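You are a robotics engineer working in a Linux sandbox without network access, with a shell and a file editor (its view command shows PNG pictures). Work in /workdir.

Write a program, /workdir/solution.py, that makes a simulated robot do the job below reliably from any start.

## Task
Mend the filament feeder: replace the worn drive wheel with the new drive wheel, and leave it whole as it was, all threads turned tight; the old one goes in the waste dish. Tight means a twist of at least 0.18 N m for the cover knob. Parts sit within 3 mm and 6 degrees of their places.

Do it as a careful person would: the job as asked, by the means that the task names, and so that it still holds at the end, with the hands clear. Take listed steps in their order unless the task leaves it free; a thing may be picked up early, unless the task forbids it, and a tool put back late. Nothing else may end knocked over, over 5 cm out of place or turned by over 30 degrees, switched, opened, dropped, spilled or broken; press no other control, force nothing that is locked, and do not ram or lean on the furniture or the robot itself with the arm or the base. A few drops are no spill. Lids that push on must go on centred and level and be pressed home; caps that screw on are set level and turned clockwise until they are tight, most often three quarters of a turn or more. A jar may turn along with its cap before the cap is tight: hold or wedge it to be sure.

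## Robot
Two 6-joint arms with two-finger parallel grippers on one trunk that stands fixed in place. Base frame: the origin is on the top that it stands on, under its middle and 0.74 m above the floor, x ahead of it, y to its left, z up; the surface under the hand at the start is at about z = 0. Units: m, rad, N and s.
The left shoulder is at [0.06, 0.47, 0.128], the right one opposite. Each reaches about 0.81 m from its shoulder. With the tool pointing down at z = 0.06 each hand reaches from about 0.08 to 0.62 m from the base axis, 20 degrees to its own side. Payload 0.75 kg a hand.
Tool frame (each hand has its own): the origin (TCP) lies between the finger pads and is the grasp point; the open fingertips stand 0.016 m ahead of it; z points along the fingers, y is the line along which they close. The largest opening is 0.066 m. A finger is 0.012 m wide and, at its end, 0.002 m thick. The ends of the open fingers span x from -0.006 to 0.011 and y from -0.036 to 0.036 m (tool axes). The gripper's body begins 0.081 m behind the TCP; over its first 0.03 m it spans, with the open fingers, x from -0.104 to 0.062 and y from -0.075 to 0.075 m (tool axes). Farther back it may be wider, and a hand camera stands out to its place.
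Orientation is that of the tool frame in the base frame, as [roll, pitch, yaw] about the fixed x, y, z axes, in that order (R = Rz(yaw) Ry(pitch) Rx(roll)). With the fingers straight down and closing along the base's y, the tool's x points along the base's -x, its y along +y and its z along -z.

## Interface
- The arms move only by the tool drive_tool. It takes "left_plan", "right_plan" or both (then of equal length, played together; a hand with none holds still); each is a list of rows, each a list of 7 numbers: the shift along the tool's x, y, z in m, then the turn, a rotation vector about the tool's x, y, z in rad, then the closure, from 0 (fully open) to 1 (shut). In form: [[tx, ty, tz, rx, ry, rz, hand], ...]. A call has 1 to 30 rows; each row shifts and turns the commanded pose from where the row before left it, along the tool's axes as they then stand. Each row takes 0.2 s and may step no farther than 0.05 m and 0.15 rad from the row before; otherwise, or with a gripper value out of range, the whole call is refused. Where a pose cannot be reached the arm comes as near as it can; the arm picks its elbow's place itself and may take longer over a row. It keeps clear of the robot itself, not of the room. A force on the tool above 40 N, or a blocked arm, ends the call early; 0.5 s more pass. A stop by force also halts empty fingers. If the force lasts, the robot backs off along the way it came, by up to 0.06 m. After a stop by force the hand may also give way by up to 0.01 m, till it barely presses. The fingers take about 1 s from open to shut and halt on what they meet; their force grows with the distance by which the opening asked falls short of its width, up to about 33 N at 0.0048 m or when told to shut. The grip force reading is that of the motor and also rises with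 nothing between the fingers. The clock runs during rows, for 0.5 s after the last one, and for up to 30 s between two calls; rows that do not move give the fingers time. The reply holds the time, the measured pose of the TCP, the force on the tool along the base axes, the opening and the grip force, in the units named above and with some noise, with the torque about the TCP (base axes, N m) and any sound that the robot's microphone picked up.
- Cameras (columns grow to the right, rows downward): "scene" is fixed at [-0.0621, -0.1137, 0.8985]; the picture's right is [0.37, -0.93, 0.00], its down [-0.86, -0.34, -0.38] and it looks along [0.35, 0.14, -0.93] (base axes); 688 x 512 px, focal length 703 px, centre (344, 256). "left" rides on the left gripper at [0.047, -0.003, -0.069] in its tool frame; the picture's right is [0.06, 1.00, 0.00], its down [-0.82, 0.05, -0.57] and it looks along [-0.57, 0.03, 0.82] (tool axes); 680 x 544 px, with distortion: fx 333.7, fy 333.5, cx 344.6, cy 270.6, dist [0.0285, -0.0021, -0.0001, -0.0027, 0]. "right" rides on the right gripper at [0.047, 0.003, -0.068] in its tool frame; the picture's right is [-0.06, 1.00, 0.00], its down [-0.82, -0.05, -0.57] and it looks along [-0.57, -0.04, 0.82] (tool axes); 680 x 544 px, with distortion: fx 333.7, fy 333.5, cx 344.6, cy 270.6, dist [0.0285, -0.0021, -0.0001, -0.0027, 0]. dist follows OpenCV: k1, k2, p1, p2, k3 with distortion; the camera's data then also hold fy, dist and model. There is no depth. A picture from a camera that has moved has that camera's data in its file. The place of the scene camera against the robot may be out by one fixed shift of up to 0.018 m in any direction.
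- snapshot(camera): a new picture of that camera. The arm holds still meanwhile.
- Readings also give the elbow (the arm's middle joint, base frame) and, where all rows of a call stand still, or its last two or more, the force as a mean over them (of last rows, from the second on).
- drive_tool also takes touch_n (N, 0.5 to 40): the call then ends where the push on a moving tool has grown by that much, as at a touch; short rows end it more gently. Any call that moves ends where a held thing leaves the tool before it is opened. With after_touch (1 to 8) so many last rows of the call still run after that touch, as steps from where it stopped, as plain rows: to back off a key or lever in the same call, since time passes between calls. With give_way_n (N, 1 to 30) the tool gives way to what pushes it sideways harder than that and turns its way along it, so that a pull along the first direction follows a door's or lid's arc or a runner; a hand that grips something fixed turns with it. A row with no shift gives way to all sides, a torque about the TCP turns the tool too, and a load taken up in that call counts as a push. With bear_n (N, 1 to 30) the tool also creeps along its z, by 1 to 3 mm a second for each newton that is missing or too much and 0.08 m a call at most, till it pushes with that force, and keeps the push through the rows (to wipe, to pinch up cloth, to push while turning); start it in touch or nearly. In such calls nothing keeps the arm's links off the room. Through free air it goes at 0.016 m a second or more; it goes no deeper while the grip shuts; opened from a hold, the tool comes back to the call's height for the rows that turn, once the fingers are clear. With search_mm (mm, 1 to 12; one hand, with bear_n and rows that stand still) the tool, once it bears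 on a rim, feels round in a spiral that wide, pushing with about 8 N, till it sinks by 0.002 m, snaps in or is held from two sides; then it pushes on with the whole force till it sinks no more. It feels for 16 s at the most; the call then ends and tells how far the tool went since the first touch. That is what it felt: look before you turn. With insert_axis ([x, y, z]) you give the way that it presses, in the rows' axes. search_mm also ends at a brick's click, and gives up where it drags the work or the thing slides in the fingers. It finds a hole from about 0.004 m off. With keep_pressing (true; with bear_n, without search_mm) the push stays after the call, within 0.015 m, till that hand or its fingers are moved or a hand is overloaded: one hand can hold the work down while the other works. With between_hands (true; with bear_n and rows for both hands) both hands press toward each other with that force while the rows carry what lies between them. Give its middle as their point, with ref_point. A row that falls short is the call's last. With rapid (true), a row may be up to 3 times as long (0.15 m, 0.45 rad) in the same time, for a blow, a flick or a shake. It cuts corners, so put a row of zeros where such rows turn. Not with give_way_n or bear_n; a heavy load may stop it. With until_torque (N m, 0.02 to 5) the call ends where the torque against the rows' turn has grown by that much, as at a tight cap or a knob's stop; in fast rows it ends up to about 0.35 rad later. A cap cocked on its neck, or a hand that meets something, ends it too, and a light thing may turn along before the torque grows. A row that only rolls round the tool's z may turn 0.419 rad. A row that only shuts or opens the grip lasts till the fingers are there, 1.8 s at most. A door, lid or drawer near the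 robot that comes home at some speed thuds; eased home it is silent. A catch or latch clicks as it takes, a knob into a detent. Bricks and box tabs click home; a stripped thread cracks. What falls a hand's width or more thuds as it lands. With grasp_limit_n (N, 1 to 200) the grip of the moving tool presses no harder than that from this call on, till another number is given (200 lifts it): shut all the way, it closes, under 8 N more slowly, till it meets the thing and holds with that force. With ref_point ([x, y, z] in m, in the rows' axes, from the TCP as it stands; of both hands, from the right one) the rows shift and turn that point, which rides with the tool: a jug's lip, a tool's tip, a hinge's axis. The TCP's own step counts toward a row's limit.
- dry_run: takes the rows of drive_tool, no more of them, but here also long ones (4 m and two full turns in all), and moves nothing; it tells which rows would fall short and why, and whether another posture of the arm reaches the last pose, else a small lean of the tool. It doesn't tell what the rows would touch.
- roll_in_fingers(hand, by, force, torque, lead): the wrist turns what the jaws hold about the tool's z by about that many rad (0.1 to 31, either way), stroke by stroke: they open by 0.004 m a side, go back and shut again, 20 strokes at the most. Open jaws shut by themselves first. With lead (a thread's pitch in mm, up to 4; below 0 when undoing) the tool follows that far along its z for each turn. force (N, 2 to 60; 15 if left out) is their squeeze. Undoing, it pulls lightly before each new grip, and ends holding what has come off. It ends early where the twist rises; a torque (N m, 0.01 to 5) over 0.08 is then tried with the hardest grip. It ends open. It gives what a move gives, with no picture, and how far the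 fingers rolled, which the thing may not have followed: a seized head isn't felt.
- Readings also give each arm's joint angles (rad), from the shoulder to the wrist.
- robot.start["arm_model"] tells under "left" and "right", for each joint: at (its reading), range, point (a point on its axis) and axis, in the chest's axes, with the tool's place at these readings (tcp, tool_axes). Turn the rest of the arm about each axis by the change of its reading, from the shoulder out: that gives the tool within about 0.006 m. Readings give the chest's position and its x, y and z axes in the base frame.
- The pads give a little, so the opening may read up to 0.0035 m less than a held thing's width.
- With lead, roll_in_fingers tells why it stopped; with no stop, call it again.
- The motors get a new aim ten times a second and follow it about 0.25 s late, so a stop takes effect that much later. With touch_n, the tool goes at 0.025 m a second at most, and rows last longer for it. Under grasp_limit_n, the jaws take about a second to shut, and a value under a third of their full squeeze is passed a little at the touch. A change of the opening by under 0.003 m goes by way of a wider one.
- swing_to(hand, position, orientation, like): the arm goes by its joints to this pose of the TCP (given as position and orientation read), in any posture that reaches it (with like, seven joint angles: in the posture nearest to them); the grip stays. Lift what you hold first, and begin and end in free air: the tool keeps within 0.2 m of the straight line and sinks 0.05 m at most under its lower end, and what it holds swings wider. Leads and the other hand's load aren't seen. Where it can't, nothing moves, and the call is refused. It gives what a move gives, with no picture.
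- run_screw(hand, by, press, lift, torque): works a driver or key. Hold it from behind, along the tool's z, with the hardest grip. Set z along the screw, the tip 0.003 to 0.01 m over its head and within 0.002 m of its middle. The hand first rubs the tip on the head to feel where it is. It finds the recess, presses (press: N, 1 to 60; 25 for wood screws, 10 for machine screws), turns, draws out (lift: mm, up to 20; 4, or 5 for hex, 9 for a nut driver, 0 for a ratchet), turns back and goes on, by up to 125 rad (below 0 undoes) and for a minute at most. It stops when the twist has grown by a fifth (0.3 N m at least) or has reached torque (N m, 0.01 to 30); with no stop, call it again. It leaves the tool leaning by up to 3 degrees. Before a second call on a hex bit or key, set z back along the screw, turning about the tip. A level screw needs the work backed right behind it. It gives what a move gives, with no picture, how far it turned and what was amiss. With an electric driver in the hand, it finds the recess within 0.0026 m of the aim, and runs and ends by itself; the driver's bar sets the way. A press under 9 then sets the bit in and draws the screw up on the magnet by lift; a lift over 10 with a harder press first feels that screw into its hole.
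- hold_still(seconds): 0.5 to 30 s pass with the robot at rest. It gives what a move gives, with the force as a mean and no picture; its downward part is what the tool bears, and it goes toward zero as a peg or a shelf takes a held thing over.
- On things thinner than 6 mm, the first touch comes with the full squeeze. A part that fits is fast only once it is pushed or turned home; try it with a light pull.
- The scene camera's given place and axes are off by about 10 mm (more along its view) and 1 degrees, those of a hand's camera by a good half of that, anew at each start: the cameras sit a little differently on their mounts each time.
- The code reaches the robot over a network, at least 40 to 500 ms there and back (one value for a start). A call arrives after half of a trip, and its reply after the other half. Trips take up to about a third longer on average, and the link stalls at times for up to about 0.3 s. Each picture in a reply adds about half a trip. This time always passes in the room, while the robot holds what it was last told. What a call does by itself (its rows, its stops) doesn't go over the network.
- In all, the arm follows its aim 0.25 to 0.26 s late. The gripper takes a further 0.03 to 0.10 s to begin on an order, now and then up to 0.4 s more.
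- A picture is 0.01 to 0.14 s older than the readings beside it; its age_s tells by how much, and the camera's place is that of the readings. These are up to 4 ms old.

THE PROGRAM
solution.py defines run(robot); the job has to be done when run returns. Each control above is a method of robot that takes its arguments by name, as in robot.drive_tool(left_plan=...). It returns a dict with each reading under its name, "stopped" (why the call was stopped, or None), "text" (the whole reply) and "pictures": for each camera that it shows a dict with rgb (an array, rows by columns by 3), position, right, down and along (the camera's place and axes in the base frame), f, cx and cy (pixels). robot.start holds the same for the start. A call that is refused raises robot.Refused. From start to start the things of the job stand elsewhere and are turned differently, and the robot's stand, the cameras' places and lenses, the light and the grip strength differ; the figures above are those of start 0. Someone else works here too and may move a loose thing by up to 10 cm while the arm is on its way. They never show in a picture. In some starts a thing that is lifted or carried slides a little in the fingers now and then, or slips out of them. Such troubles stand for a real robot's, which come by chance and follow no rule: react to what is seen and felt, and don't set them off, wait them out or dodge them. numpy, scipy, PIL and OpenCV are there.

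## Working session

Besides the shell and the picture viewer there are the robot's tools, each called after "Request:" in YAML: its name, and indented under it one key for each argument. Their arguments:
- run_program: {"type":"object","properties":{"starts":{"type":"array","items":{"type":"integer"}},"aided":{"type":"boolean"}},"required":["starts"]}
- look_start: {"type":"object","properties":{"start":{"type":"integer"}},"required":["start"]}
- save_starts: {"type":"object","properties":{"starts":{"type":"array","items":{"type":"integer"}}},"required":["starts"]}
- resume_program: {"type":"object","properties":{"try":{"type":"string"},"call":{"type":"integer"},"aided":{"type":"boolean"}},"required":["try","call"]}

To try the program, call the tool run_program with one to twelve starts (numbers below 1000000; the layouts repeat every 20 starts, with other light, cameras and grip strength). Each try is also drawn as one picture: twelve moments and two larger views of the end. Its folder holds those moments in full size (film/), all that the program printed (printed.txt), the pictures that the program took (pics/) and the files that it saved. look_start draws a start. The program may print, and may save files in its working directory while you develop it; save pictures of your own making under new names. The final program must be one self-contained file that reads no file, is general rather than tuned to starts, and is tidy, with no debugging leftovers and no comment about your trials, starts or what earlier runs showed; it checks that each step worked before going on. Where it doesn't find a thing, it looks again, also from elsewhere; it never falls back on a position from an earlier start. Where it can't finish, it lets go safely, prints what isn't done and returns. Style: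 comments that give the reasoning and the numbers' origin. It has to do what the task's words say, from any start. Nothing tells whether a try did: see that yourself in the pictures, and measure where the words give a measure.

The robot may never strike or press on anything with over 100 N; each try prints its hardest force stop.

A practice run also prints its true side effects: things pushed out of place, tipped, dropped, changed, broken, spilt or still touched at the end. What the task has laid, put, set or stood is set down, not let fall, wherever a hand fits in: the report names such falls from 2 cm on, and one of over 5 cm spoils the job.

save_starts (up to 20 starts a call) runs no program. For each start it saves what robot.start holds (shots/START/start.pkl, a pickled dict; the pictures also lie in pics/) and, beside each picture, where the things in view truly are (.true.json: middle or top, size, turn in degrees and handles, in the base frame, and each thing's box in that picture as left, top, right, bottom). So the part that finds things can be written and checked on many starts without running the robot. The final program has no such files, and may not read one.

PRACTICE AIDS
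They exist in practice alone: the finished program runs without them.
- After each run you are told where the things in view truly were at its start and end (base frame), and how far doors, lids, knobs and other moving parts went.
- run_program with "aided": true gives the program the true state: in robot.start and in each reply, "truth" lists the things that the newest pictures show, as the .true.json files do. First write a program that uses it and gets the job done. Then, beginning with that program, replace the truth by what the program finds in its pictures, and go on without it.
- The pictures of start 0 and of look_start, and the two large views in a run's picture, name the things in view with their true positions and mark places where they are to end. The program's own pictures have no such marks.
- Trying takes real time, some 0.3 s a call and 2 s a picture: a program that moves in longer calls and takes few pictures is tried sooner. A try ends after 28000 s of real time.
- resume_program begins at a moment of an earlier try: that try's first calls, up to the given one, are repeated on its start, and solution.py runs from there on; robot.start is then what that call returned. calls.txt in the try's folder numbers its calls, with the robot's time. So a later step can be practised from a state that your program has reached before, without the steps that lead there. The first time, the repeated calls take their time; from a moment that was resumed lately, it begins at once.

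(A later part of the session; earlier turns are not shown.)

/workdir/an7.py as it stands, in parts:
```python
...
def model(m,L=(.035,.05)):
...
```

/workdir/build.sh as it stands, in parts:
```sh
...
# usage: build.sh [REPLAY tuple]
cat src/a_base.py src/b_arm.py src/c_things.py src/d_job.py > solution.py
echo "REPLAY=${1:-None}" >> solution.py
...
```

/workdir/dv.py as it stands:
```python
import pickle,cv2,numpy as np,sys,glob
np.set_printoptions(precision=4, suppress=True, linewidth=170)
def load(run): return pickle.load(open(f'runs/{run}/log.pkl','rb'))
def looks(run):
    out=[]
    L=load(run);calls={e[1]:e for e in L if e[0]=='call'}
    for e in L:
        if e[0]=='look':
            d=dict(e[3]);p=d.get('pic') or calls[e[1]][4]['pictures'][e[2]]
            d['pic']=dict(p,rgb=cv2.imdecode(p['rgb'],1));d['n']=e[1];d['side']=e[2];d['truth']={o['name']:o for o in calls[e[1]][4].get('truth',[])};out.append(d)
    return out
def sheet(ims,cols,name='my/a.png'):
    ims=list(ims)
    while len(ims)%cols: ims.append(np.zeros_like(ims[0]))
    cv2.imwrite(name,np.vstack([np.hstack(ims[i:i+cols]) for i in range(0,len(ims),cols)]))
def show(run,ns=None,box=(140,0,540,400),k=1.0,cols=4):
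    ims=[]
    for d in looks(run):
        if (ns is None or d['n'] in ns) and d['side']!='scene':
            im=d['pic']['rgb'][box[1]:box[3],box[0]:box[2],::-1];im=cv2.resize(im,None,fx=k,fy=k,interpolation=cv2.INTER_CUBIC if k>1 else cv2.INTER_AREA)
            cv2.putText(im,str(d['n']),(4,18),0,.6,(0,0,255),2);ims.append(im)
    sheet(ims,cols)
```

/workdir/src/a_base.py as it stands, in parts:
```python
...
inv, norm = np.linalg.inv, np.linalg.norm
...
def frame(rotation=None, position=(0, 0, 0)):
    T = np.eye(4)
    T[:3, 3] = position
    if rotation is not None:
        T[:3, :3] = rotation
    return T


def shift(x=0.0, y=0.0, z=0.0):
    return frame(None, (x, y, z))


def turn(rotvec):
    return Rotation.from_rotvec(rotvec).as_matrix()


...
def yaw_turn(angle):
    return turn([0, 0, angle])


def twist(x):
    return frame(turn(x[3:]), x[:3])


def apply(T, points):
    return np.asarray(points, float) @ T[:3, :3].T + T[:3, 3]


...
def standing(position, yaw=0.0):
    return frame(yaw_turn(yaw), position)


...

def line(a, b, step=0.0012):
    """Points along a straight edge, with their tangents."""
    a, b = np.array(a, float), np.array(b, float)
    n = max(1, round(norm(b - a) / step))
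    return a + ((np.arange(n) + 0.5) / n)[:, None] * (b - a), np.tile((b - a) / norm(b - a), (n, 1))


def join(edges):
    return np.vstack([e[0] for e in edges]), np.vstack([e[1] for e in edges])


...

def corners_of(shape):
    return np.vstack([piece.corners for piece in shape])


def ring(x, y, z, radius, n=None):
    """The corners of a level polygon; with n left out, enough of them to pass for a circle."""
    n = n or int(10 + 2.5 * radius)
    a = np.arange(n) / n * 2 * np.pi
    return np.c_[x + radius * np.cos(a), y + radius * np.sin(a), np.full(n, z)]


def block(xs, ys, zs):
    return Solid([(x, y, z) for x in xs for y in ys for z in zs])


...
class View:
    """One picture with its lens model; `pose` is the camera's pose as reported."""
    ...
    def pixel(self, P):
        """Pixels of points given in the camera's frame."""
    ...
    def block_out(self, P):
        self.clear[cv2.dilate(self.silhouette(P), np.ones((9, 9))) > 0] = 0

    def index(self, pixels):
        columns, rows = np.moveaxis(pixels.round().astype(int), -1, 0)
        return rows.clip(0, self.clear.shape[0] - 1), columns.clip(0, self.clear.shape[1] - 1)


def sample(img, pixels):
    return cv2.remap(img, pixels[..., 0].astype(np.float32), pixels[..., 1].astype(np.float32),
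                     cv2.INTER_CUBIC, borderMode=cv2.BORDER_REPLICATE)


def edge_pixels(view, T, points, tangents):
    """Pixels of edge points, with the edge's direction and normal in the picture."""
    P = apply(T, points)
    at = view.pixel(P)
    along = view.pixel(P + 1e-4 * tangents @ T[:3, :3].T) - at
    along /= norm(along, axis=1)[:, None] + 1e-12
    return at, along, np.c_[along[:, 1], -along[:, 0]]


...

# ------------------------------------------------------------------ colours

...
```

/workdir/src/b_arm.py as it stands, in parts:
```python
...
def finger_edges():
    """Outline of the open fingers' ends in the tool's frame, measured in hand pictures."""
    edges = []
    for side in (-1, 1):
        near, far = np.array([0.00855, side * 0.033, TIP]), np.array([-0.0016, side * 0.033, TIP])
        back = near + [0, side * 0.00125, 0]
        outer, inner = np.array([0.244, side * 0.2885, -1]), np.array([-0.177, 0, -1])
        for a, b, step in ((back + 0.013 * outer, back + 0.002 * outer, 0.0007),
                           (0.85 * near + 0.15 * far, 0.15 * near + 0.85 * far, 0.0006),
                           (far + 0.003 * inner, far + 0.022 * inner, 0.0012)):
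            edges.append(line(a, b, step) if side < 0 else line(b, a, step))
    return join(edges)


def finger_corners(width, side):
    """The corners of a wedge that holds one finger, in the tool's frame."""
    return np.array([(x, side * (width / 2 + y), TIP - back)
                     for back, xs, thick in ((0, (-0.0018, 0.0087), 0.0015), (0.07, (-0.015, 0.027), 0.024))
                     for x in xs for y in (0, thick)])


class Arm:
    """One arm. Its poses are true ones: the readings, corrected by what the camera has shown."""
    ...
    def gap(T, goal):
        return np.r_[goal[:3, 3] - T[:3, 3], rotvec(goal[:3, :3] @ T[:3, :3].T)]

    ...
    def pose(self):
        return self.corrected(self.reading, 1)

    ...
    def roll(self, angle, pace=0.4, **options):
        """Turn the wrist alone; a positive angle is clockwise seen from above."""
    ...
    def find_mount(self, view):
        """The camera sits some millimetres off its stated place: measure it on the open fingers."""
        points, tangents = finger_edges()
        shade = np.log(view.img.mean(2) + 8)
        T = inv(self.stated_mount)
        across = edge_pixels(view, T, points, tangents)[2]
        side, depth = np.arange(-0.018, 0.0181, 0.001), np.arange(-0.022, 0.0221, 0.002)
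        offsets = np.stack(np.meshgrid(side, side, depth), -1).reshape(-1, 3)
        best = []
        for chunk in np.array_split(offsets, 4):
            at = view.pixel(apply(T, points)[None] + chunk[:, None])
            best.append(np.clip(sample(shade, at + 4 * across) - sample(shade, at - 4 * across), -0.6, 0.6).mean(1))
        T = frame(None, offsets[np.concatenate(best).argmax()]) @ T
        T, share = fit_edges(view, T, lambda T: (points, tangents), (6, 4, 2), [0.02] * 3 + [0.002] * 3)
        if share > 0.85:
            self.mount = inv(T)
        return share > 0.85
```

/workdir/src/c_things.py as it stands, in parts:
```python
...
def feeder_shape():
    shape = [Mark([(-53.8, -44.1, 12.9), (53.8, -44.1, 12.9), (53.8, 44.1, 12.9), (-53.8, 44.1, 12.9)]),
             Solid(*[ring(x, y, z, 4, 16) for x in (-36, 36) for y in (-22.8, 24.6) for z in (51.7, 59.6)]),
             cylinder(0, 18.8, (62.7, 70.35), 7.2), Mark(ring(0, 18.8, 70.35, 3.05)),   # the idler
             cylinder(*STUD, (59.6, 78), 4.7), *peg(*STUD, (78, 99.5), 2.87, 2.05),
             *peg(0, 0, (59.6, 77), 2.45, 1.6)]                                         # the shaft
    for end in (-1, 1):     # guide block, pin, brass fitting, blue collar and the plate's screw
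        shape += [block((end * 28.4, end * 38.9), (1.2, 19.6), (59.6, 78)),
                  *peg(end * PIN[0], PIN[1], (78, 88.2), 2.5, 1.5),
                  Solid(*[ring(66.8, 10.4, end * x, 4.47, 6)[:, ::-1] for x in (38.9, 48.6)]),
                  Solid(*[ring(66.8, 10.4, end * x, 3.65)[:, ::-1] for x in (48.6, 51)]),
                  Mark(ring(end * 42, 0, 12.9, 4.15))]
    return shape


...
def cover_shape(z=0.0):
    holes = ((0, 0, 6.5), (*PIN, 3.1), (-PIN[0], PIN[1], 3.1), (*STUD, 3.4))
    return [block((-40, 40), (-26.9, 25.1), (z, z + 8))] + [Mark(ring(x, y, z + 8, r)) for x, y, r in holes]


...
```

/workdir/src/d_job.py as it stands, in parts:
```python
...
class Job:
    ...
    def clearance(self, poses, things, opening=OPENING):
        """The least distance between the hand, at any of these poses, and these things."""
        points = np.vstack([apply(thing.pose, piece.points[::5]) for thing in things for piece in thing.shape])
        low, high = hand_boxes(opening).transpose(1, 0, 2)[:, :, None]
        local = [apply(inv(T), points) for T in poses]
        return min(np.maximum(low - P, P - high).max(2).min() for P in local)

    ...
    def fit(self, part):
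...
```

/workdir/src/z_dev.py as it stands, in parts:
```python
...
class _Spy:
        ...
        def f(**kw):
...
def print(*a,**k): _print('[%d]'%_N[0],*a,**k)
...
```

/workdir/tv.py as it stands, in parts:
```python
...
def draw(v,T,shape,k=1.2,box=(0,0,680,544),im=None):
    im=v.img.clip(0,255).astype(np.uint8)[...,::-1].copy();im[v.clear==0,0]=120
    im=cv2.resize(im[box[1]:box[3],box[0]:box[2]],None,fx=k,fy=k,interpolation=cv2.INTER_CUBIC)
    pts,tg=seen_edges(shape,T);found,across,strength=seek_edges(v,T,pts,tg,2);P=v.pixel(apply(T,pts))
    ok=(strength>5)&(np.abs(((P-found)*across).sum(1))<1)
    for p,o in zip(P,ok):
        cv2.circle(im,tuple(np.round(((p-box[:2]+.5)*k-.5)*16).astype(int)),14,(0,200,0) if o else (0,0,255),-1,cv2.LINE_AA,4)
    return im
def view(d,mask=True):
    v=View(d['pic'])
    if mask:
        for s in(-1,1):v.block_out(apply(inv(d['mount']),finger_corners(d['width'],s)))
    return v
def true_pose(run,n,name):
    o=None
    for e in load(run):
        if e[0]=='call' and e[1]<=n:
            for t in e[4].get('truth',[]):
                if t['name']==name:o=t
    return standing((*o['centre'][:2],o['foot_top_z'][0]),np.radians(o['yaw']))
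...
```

View /workdir/my/a.png

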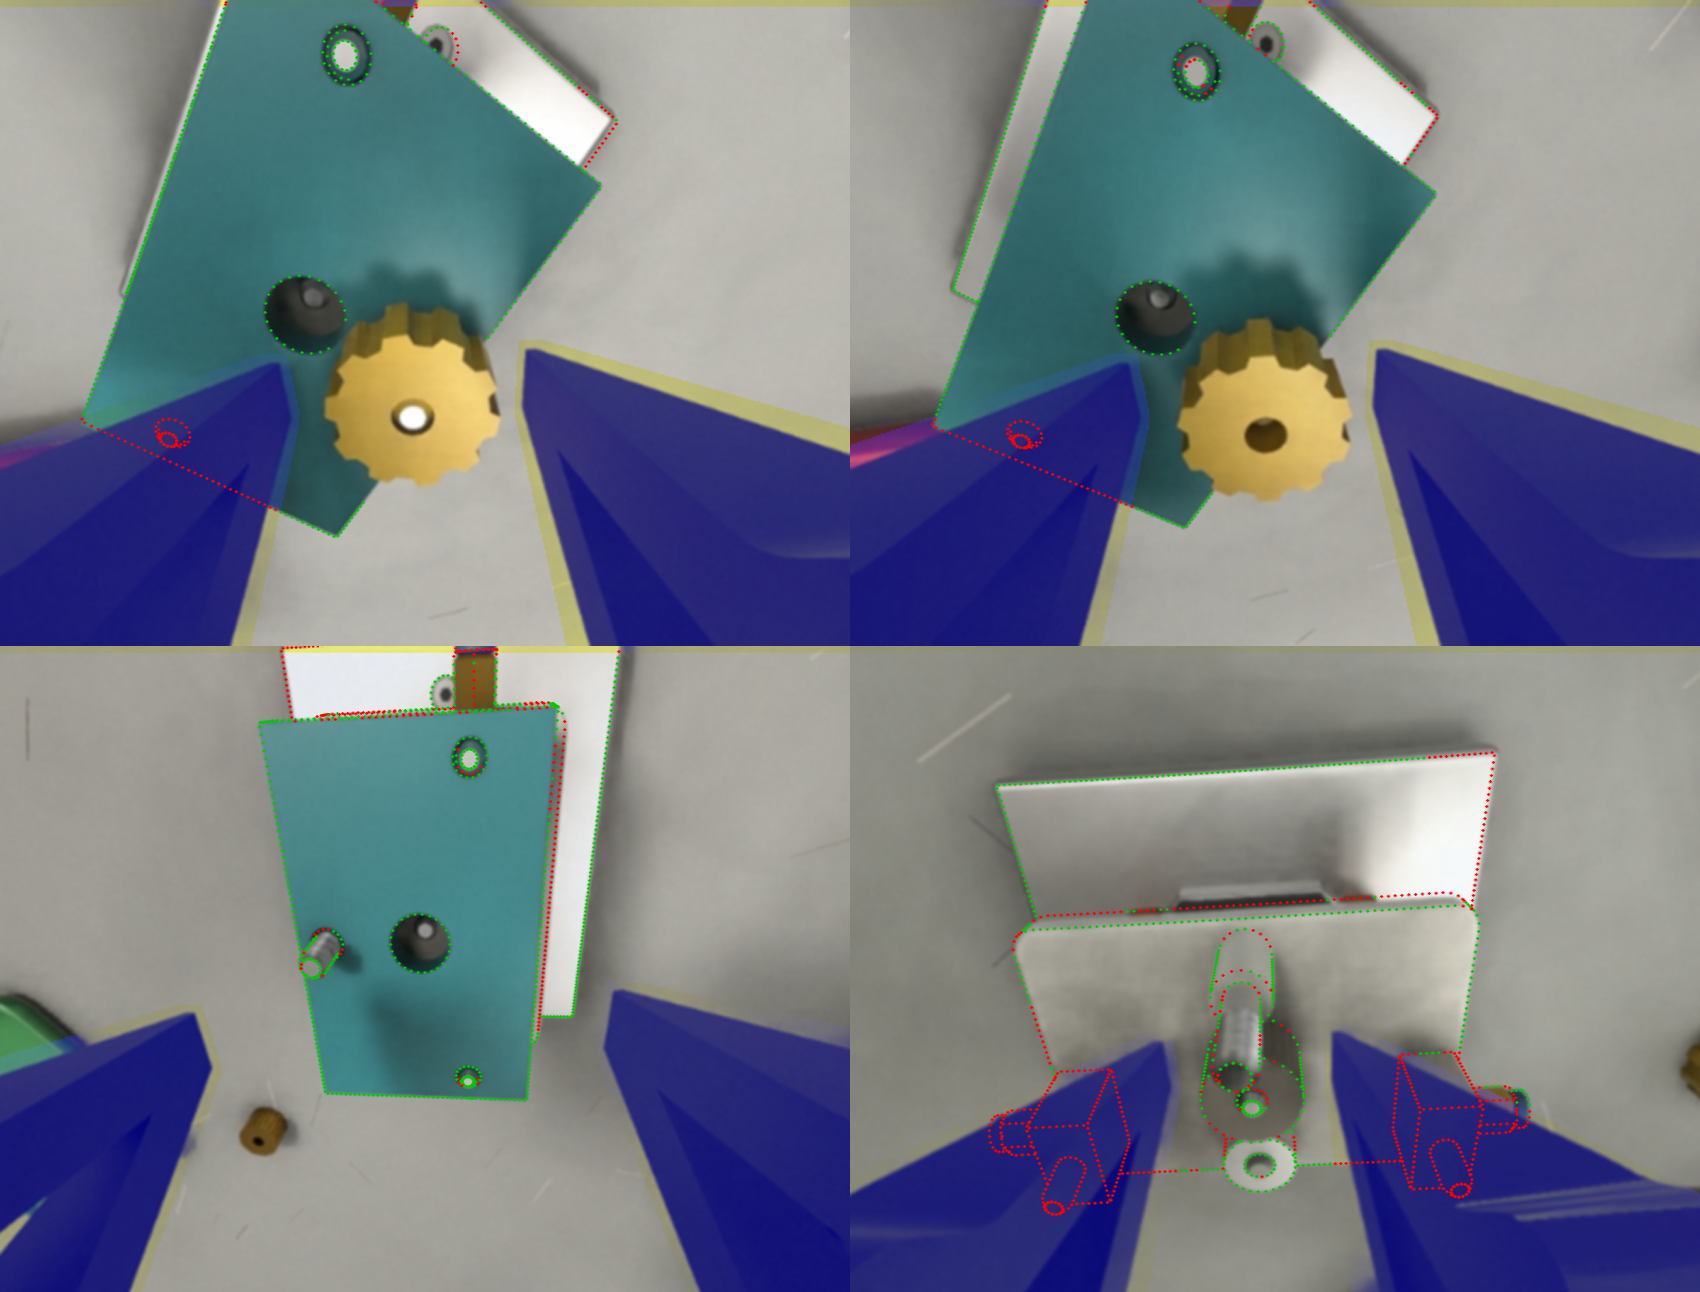

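```bash
cd /workdir && cat > t5.py <<'E'
from tv import *
ims=[]
for run,n,box in(('012_start1',17,(380,0,500,120)),('012_start1',7,(250,0,450,200)),('012_start2',197,(400,40,520,160)),('012_start2',191,(140,40,340,240)),('012_start2',7,(250,0,450,200)),('012_start2',226,(370,320,530,480)),('012_start2',226,(290,100,370,180)),('011_start0',132,(190,20,350,180))):
    d={d['n']:d for d in looks(run)}[n]
    ims.append(cv2.resize(d['pic']['rgb'][box[1]:box[3],box[0]:box[2],::-1],(440,440),interpolation=cv2.INTER_CUBIC))
sheet(ims,4)
E
python3 t5.py
```

```text
(no output)
```

View /workdir/my/a.png

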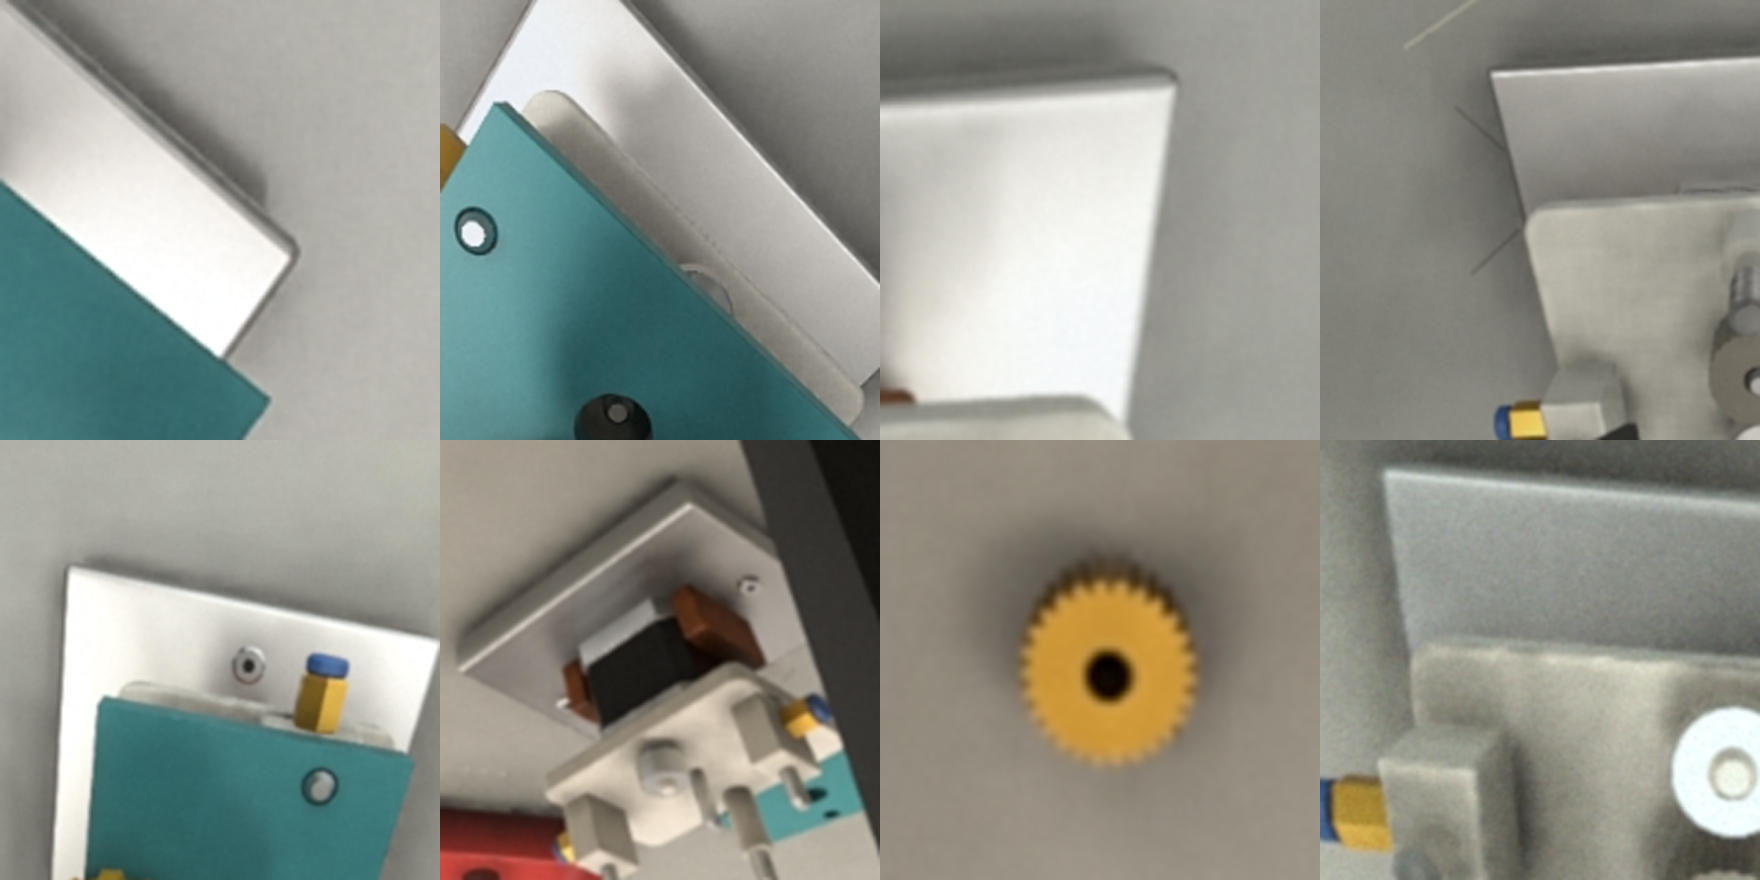

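```bash
cd /workdir && python3 - <<'E'
s=open('src/a_base.py').read()
a=s.index("def line(a, b");b=s.index("def corners_of")
s=s[:a]+'''def line(a, b, step=0.0012, vague=0.0):
    """Rows of points along a straight edge: place, tangent, and by how much light may shift the edge."""
    a, b = np.array(a, float), np.array(b, float)
    n = max(1, round(norm(b - a) / step))
    points = a + ((np.arange(n) + 0.5) / n)[:, None] * (b - a)
    return np.c_[points, np.tile([*(b - a) / norm(b - a), vague], (n, 1))]


class Mark:
    """A closed line on a surface, given by its corners in millimetres."""

    def __init__(self, corners, vague=0.0):
        self.corners = np.asarray(corners) / 1000
        self.edges = np.vstack([line(a, b, vague=vague / 1000)
                                for a, b in zip(self.corners, np.roll(self.corners, 1, 0))])

    def shows(self, eye):
        return self.edges

    def hides(self, points, eye):
        return np.zeros(len(points), bool)


class Solid:
    """A convex body, given by its corners in millimetres. One that isn't `drawn` only hides things."""

    def __init__(self, *corners, vague=0.0, drawn=True):
        self.corners, self.drawn = np.vstack(corners) / 1000, drawn
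        hull = ConvexHull(self.corners)
        self.planes = np.unique(hull.equations.round(7), axis=0)
        edges, faces = [], []
        for i, (triangle, neighbours) in enumerate(zip(hull.simplices, hull.neighbors)):
            for k, j in enumerate(neighbours):
                if i < j and hull.equations[i, :3] @ hull.equations[j, :3] < 0.9999:
                    edges.append(line(*self.corners[np.delete(triangle, k)], vague=vague / 1000))
                    faces += [hull.equations[[i, j], :3]] * len(edges[-1])
        self.edges, self.faces = np.vstack(edges), np.array(faces)
        self.sharp = (self.faces[:, 0] * self.faces[:, 1]).sum(1) < 0.6

    def shows(self, eye):
        """Its outline, and the sharp edges that face the eye."""
        facing = np.einsum("nkj,nj->nk", self.faces, eye - self.edges[:, :3]) > 0
        return self.edges[self.drawn & ((facing[:, 0] != facing[:, 1]) | (facing[:, 0] & self.sharp))]

    def hides(self, points, eye):
        """Which points have this body, less a skin of 0.1 mm, between them and the eye."""
        out = points @ self.planes[:, :3].T + self.planes[:, 3] + 0.0001
        gain = self.planes[:, :3] @ eye + self.planes[:, 3] + 0.0001 - out
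        cross = -out / np.where(gain == 0, 1e-12, gain)
        return np.where(gain < 0, cross, 0).max(1).clip(0) < np.where(gain >= 0, cross, 1).min(1)


def seen_edges(shape, T):
    """The edges of a shape (a list of solids and marks) that a camera sees, T being its pose there."""
    eye = inv(T)[:3, 3]
    edges = np.vstack([piece.shows(eye) for piece in shape])
    return edges[~np.any([piece.hides(edges[:, :3], eye) for piece in shape], axis=0)]


'''+s[b:]
s=s.replace('''def block(xs, ys, zs):
    return Solid([(x, y, z) for x in xs for y in ys for z in zs])''','''def block(xs, ys, zs, **options):
    return Solid([(x, y, z) for x in xs for y in ys for z in zs], **options)''')
a=s.index("def edge_pixels");b=s.index("# ------------------------------------------------------------------ colours")
s=s[:a]+'''def edge_pixels(view, T, edges):
    """Pixels of edge points, with the edge's direction and normal in the picture."""
    P = apply(T, edges[:, :3])
    at = view.pixel(P)
    along = view.pixel(P + 1e-4 * edges[:, 3:6] @ T[:3, :3].T) - at
    along /= norm(along, axis=1)[:, None] + 1e-12
    return at, along, np.c_[along[:, 1], -along[:, 0]]


def seek_edges(view, T, edges, reach):
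    """For each model point, the nearest clear step in colour within `reach` pixels across the edge."""
    at, along, across = edge_pixels(view, T, edges)
    steps = np.arange(-reach - 1, reach + 1.01, 0.5)
    probes = at[:, None] + steps[None, :, None] * across[:, None]
    profile = sum(sample(view.img, probes + k * along[:, None]) for k in (-1, 0, 1)) / 3
    slope = norm(profile[:, 2:] - profile[:, :-2], axis=2) * view.clear[view.index(probes[:, 1:-1])]
    before, here, after, steps = slope[:, :-2], slope[:, 1:-1], slope[:, 2:], steps[2:-2]
    peaks = here * ((here >= before) & (here > after) & (before * after > 0))
    # Strength counts only up to a point, so that a glaring edge doesn't draw its faint neighbour to it.
    best = np.arange(len(at)), (peaks / (peaks + 15) * np.exp(-0.5 * (steps / reach) ** 2)).argmax(1)
    vertex = 0.5 * (before[best] - after[best]) / (before[best] - 2 * here[best] + after[best] - 1e-9)
    offset = steps[best[1]] + 0.5 * np.clip(vertex, -1, 1)
    return at + offset[:, None] * across, across, peaks[best]


def fit_edges(view, guess, model, reaches, spread):
    """Refine a guess of a thing's pose in the camera's frame till its edges lie on the picture's.

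    model(T) gives the edges in sight; `spread` holds the three shifts and three turns by which
    the guess may be off. Returns the pose and the share of the edges that were found in place.
    """
    T, x, prior = guess, np.zeros(6), 1 / np.array(spread) ** 2
    for reach in reaches:
        edges = model(T)
        edges = edges[view.clear[view.index(view.pixel(apply(T, edges[:, :3])))] > 0]
        if len(edges) < 30:
            return T, 0.0
        found, across, strength = seek_edges(view, T, edges, reach)
        seen = strength > 5     # grey levels a pixel; the grain stays below this
        blur = np.hypot(0.5, edges[:, 6] * view.focal[0] / apply(T, edges[:, :3])[:, 2])

        def misfit(x):
            return ((view.pixel(apply(guess @ twist(x), edges[:, :3])) - found) * across).sum(1)

        for k in range(4):
            r = misfit(x)
            J = np.array([(misfit(x + 1e-6 * e) - r) / 1e-6 for e in np.eye(6)]).T
            # Neighbouring points err alike, so ten of them count for one.
            weight = seen / (10 * blur ** 2) / (1 + (r / np.maximum(1.3 * blur, reach / (2 + k))) ** 2) ** 2
            x = x - np.linalg.solve(J.T @ (J * weight[:, None]) + np.diag(prior),
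                                    J.T @ (weight * r) + prior * x)
        T = guess @ twist(x)
    return T, np.average(seen & (np.abs(misfit(x)) < 2 * blur), weights=1 / blur)


def match(view, T, shape, span, turns, spread):
    """Fit a shape that may lie up to `span` aside of the pose T, and be turned by any of `turns`.

    A grid of poses is scored by the picture's slopes across the shape's edges, and the best few
    are refined. Returns what fit_edges does.
    """
    blur = 2.0
    smooth = cv2.GaussianBlur(view.img, (0, 0), blur)
    gx, gy = (cv2.Sobel(smooth, -1, *d, scale=1 / 8) for d in ((1, 0), (0, 1)))
    slopes = np.array([norm(np.cos(a) * gx + np.sin(a) * gy, axis=2) for a in np.arange(6) * np.pi / 6])
    slopes = np.where(view.clear, slopes / (slopes + 4), 0.3)
    # Grid steps of two blur widths in the picture leave no edge farther than one from a grid pose.
    step = 2 * blur * apply(T, corners_of(shape))[:, 2].mean() / view.focal[0]
    side = np.arange(-round(span / step), round(span / step) + 1) * step
    offsets = np.stack(np.meshgrid(side, side, [0.0]), -1).reshape(-1, 3)
    guesses = []
    for angle in turns:
        turned = T @ standing((0, 0, 0), angle)
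        edges = seen_edges(shape, turned)
        edges = edges[::len(edges) // 300 + 1]
        across = edge_pixels(view, turned, edges)[2]
        way = np.round(np.arctan2(across[:, 1], across[:, 0]) / np.pi * 6).astype(int) % 6
        score = slopes[(way, *view.index(view.pixel(apply(turned, edges[:, :3] + offsets[:, None]))))].mean(1)
        guesses += [(score[k], turned @ shift(*offsets[k])) for k in np.argsort(score)[-2:]]
    guesses.sort(key=lambda guess: -guess[0])
    searches = ((14, 10, 7, 4, 3, 2), (6, 4, 3, 2), (6, 4, 3, 2), (4, 3, 2, 2))
    fits = [fit_edges(view, guess, lambda T: seen_edges(shape, T), reaches, spread)
            for (_, guess), reaches in zip(guesses[:1] + guesses[:2] + [(0, T)], searches)]
    return max(fits, key=lambda fit: fit[1])


'''+s[b:]
open('src/a_base.py','w').write(s)
s=open('src/b_arm.py').read()
s=s.replace("    return join(edges)","    return np.vstack(edges)")
s=s.replace("        points, tangents = finger_edges()\n","        edges = finger_edges()\n").replace("edge_pixels(view, T, points, tangents)[2]","edge_pixels(view, T, edges)[2]")
s=s.replace("apply(T, points)[None] + chunk","apply(T, edges[:, :3])[None] + chunk").replace("lambda T: (points, tangents), (6, 4, 2), [0.02] * 3 + [0.002] * 3)","lambda T: edges, (6, 4, 2), [0.02] * 3 + [0.003] * 3)")
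open('src/b_arm.py','w').write(s)
s=open('src/c_things.py').read()
s=s.replace("(-53.8, 44.1, 12.9)]),","(-53.8, 44.1, 12.9)], vague=0.7),")
s=s.replace("for z in (51.7, 59.6)]),","for z in (51.7, 59.6)], vague=0.2),")
s=s.replace("(1.2, 19.6), (59.6, 78)),","(1.2, 19.6), (59.6, 78), vague=0.15),")
s=s.replace("Mark(ring(end * 42, 0, 12.9, 4.15))","Mark(ring(end * 42, 0, 12.9, 4.15), vague=0.3)")
open('src/c_things.py','w').write(s)
s=open('src/d_job.py').read()
s=s.replace("piece.points[::5]","piece.edges[::5, :3]")
open('src/d_job.py','w').write(s)
s=open('tv.py').read()
s=s.replace("pts,tg=seen_edges(shape,T);found,across,strength=seek_edges(v,T,pts,tg,2);P=v.pixel(apply(T,pts))","E=seen_edges(shape,T);found,across,strength=seek_edges(v,T,E,2);P=v.pixel(apply(T,E[:,:3]))")
open('tv.py','w').write(s)
E
cat > t6.py <<'E'
from tv import *
rng=np.random.default_rng(0)
def held(d,v,shape,z):
    best=max((match(v,inv(d['mount'])@shift(0,0,z)@frame(np.diag([1.,-1,-1])@yaw_turn(a)),shape,.004,np.radians([-3,0,3]),[.005]*3+[.1]*3) for a in(0,np.pi)),key=lambda f:f[1])
    v.block_out(apply(best[0],corners_of(shape)));return best
for run,L in(('012_start1',[(7,'wck'),(17,'wck'),(94,'wck'),(147,'wck'),(180,'wc')]),('012_start2',[(7,'wck'),(17,'wck'),(130,'wck'),(157,'wc'),(163,'wc'),(166,'h'),(168,'h'),(170,'h'),(191,'w'),(197,'w')])):
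  D={d['n']:d for d in looks(run)}
  for n,st in L:
    d=D[n];v=View(d['pic']);F=true_pose(run,n,'filament feeder');C=d['reading']@d['mount'];extra=''
    if st=='h':H,sh=held(d,v,cover_shape(),.0165);st='w';extra=H
    for s in(-1,1):v.block_out(apply(inv(d['mount']),finger_corners(d['width'],s)))
    T0,sh0=match(v,inv(C)@F,SH[st],.02,np.radians([-4,0,4]),[.02]*3+[.2]*3);out=[];t=time.time()
    for k in range(6):
        cam=inv(T0);big=k>2;cam=frame(turn(rng.normal(size=3)*(.035 if big else .01))@cam[:3,:3],cam[:3,3]+rng.normal(size=3)*([.007,.007,.004] if big else .001))
        T,sh=match(v,inv(cam),SH[st],*((.025,np.radians([-6,-3,0,3,6])) if big else (.004,[0])),[.02]*3+[.06 if big else .01]*2+[.1])
        g=Arm.gap(shift(0,0,.08),inv(T0)@T@shift(0,0,.08));out.append('%.2f %.2f %.2fd'%(sh,norm(g[:3])*1000,np.degrees(norm(g[3:]))))
    W=C@T0
    print(n,st,'%.2f'%sh0,out,'%.1fs'%((time.time()-t)/6),np.degrees(W[:2,2]).round(2),(apply(W,(0,0,.09))*1000).round(1),'' if isinstance(extra,str) else (Arm.gap(np.eye(4),inv(T0)@extra)*U).round(2))
E
python3 t6.py
```

```text
7 wck 0.90 ['0.90 0.02 0.01d', '0.90 0.01 0.07d', '0.91 0.05 0.16d', '0.90 0.02 0.02d', '0.90 0.02 0.01d', '0.90 0.02 0.02d'] 0.7s [2.07 0.44] [210.3 -18.4  90.2] 
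17 wck 0.99 ['0.98 0.00 0.04d', '0.98 0.02 0.16d', '0.98 0.02 0.16d', '0.99 0.11 0.86d', '0.99 0.11 0.85d', '0.98 0.00 0.02d'] 0.6s [ 1.06 -0.92] [210.8 -17.1  92. ] 
94 wck 0.98 ['0.97 0.01 0.07d', '0.98 0.08 0.36d', '0.98 0.01 0.07d', '0.98 0.00 0.01d', '0.98 0.00 0.01d', '0.98 0.00 0.01d'] 0.6s [ 1.43 -0.78] [212.7 -17.3  91.2] 
147 wck 0.95 ['0.95 0.02 0.11d', '0.96 0.00 0.05d', '0.97 0.03 0.11d', '0.95 0.00 0.01d', '0.96 0.02 0.07d', '0.95 0.00 0.01d'] 0.6s [ 1.99 -0.31] [212.9 -17.4  91. ] 
180 wc 0.86 ['0.86 0.01 0.03d', '0.87 0.01 0.02d', '0.86 0.00 0.01d', '0.86 0.01 0.01d', '0.86 0.00 0.01d', '0.86 0.00 0.01d'] 0.5s [1.94 0.59] [212.3 -18.6  90.1] 
7 wck 0.83 ['0.83 0.09 0.20d', '0.84 0.14 0.34d', '0.83 0.02 0.06d', '0.84 0.18 0.38d', '0.83 0.02 0.04d', '0.82 0.04 0.11d'] 0.6s [-0.62 -0.15] [210.  -29.1  90.7] 
17 wck 0.85 ['0.86 0.01 0.07d', '0.85 0.02 0.09d', '0.85 0.03 0.14d', '0.85 0.01 0.03d', '0.86 0.00 0.02d', '0.85 0.01 0.04d'] 0.8s [-1.01  0.16] [209.6 -29.2  90.9] 
130 wck 0.83 ['0.83 0.04 0.13d', '0.83 0.07 0.41d', '0.84 0.02 0.11d', '0.83 0.01 0.05d', '0.84 0.01 0.02d', '0.83 0.01 0.02d'] 0.6s [-0.69  0.45] [212.2 -29.6  90.4] 
157 wc 0.84 ['0.84 0.08 0.08d', '0.84 0.02 0.07d', '0.84 0.02 0.11d', '0.84 0.01 0.02d', '0.85 0.01 0.01d', '0.84 0.02 0.02d'] 0.7s [-0.47  0.23] [212.8 -29.5  91. ] 
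163 wc 0.82 ['0.81 0.01 0.07d', '0.81 0.02 0.07d', '0.81 0.01 0.04d', '0.81 0.00 0.01d', '0.81 0.00 0.01d', '0.81 0.00 0.01d'] 0.7s [-0.83 -0.25] [212.  -29.2  90.9] 
166 w 0.79 ['0.77 1.63 0.80d', '0.78 0.12 0.10d', '0.81 0.80 0.84d', '0.59 1.28 1.11d', '0.79 0.71 0.72d', '0.78 0.05 0.06d'] 0.5s [0.03 0.8 ] [212.2 -28.4  90.7] [-1.02 -0.04 80.42 -0.61 -1.15 -0.63]
168 w 0.81 ['0.81 0.29 0.35d', '0.83 1.49 0.86d', '0.82 0.16 0.08d', '0.81 0.10 0.02d', '0.49 6.27 4.38d', '0.81 0.08 0.03d'] 0.5s [0.11 0.82] [212.2 -28.4  90.6] [-1.29  0.28 86.58 -0.25 -0.69 -0.56]
170 w 0.88 ['0.87 0.06 0.16d', '0.86 0.07 0.07d', '0.84 0.79 0.34d', '0.88 0.08 0.03d', '0.53 26.61 7.21d', '0.85 1.16 0.68d'] 0.4s [-0.28  0.42] [212.7 -29.4  89.4] [ -1.     0.69 107.54  -0.31  -0.11  -0.19]
191 w 0.84 ['0.84 0.01 0.04d', '0.84 0.04 0.14d', '0.83 0.06 0.18d', '0.84 0.01 0.01d', '0.84 0.02 0.03d', '0.84 0.00 0.02d'] 0.5s [-0.23  0.3 ] [211.7 -29.5  90.8] 
197 w 0.76 ['0.75 0.06 0.06d', '0.77 0.01 0.02d', '0.76 0.03 0.13d', '0.76 0.03 0.04d', '0.46 2.92 2.44d', '0.77 0.01 0.01d'] 0.6s [-0.12  0.21] [211.5 -28.9  91. ] 
```

```bash
cd /workdir && cat > t7.py <<'E'
exec(open('t6.py').read().split('for run,L')[0])
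ims=[]
for run,n0,ns in(('012_start2',163,(166,168,170)),('011_start0',104,(106,110,114))):
    D={d['n']:d for d in looks(run)};d=D[n0];v=view(d);F=true_pose(run,n0,'filament feeder');C=d['reading']@d['mount']
    T0,sh0=match(v,inv(C)@F,SH['wc'],.02,np.radians([-4,0,4]),[.02]*3+[.2]*3);W=C@T0
    for n in ns:
        d=D[n];v=View(d['pic']);H,sh=held(d,v,cover_shape(),.0165);C=d['reading']@d['mount']
        for spread in([.02,.02,.02,.1,.1,.1],[.02,.02,.0005,.002,.002,.1]):
            T,s=match(v,inv(C)@W,SH['w'],.004,[0],spread)
            print(n,'%.2f'%s,(Arm.gap(W@shift(z=.09),C@T@shift(z=.09))*U).round(2),(Arm.gap(np.eye(4),inv(T)@H)*U).round(2))
        ims.append(draw(v,T,SH['w'],2,(200,0,500,160)))
sheet(ims,3)
E
python3 t7.py
```

```text
166 0.80 [ 0.04  0.79  0.1  -0.89  0.79  0.73] [-0.9  -0.16 80.18 -0.62 -0.98 -0.79]
166 0.79 [-0.46  0.28  0.09 -0.01  0.01  0.8 ] [-0.41 -0.3  80.21 -0.39  0.17 -0.85]
168 0.81 [-0.03  0.75 -0.16 -0.93  0.82  0.64] [-1.2   0.15 86.45 -0.21 -0.5  -0.71]
168 0.83 [-0.54  0.15  0.03 -0.    0.01  0.67] [-0.5   0.03 86.28  0.03  0.71 -0.73]
170 0.83 [ 0.52  0.02 -0.41 -0.65  0.56  0.51] [ -1.1    0.45 106.52  -0.33  -0.09  -0.57]
170 0.86 [ 0.28 -0.33 -0.05  0.01 -0.    0.45] [ -0.43   0.37 106.17  -0.17   0.76  -0.51]
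106 0.90 [ 0.48 -0.08  0.08 -0.32  0.14  0.18] [-1.13  1.96 71.11  2.65 -1.59 -0.37]
106 0.84 [ 0.39 -0.26  0.03 -0.06  0.03  0.16] [-1.02  1.96 71.15  2.62 -1.3  -0.35]
110 0.88 [ 0.69  0.11 -0.13 -0.32  0.06 -0.01] [-1.14 -3.05 95.13 -2.59 -0.99  0.66]
110 0.88 [ 0.63 -0.   -0.01 -0.05  0.02 -0.11] [-0.99 -3.04 95.01 -2.69 -0.74  0.78]
114 0.86 [ 1.5  -0.24 -0.67 -0.22  0.08  0.38] [ -0.98   1.71 124.32   3.68  -1.13  -0.23]
114 0.84 [ 1.42 -0.3  -0.08 -0.05  0.03  0.23] [ -0.8    1.7  123.74   3.64  -0.95  -0.09]
```

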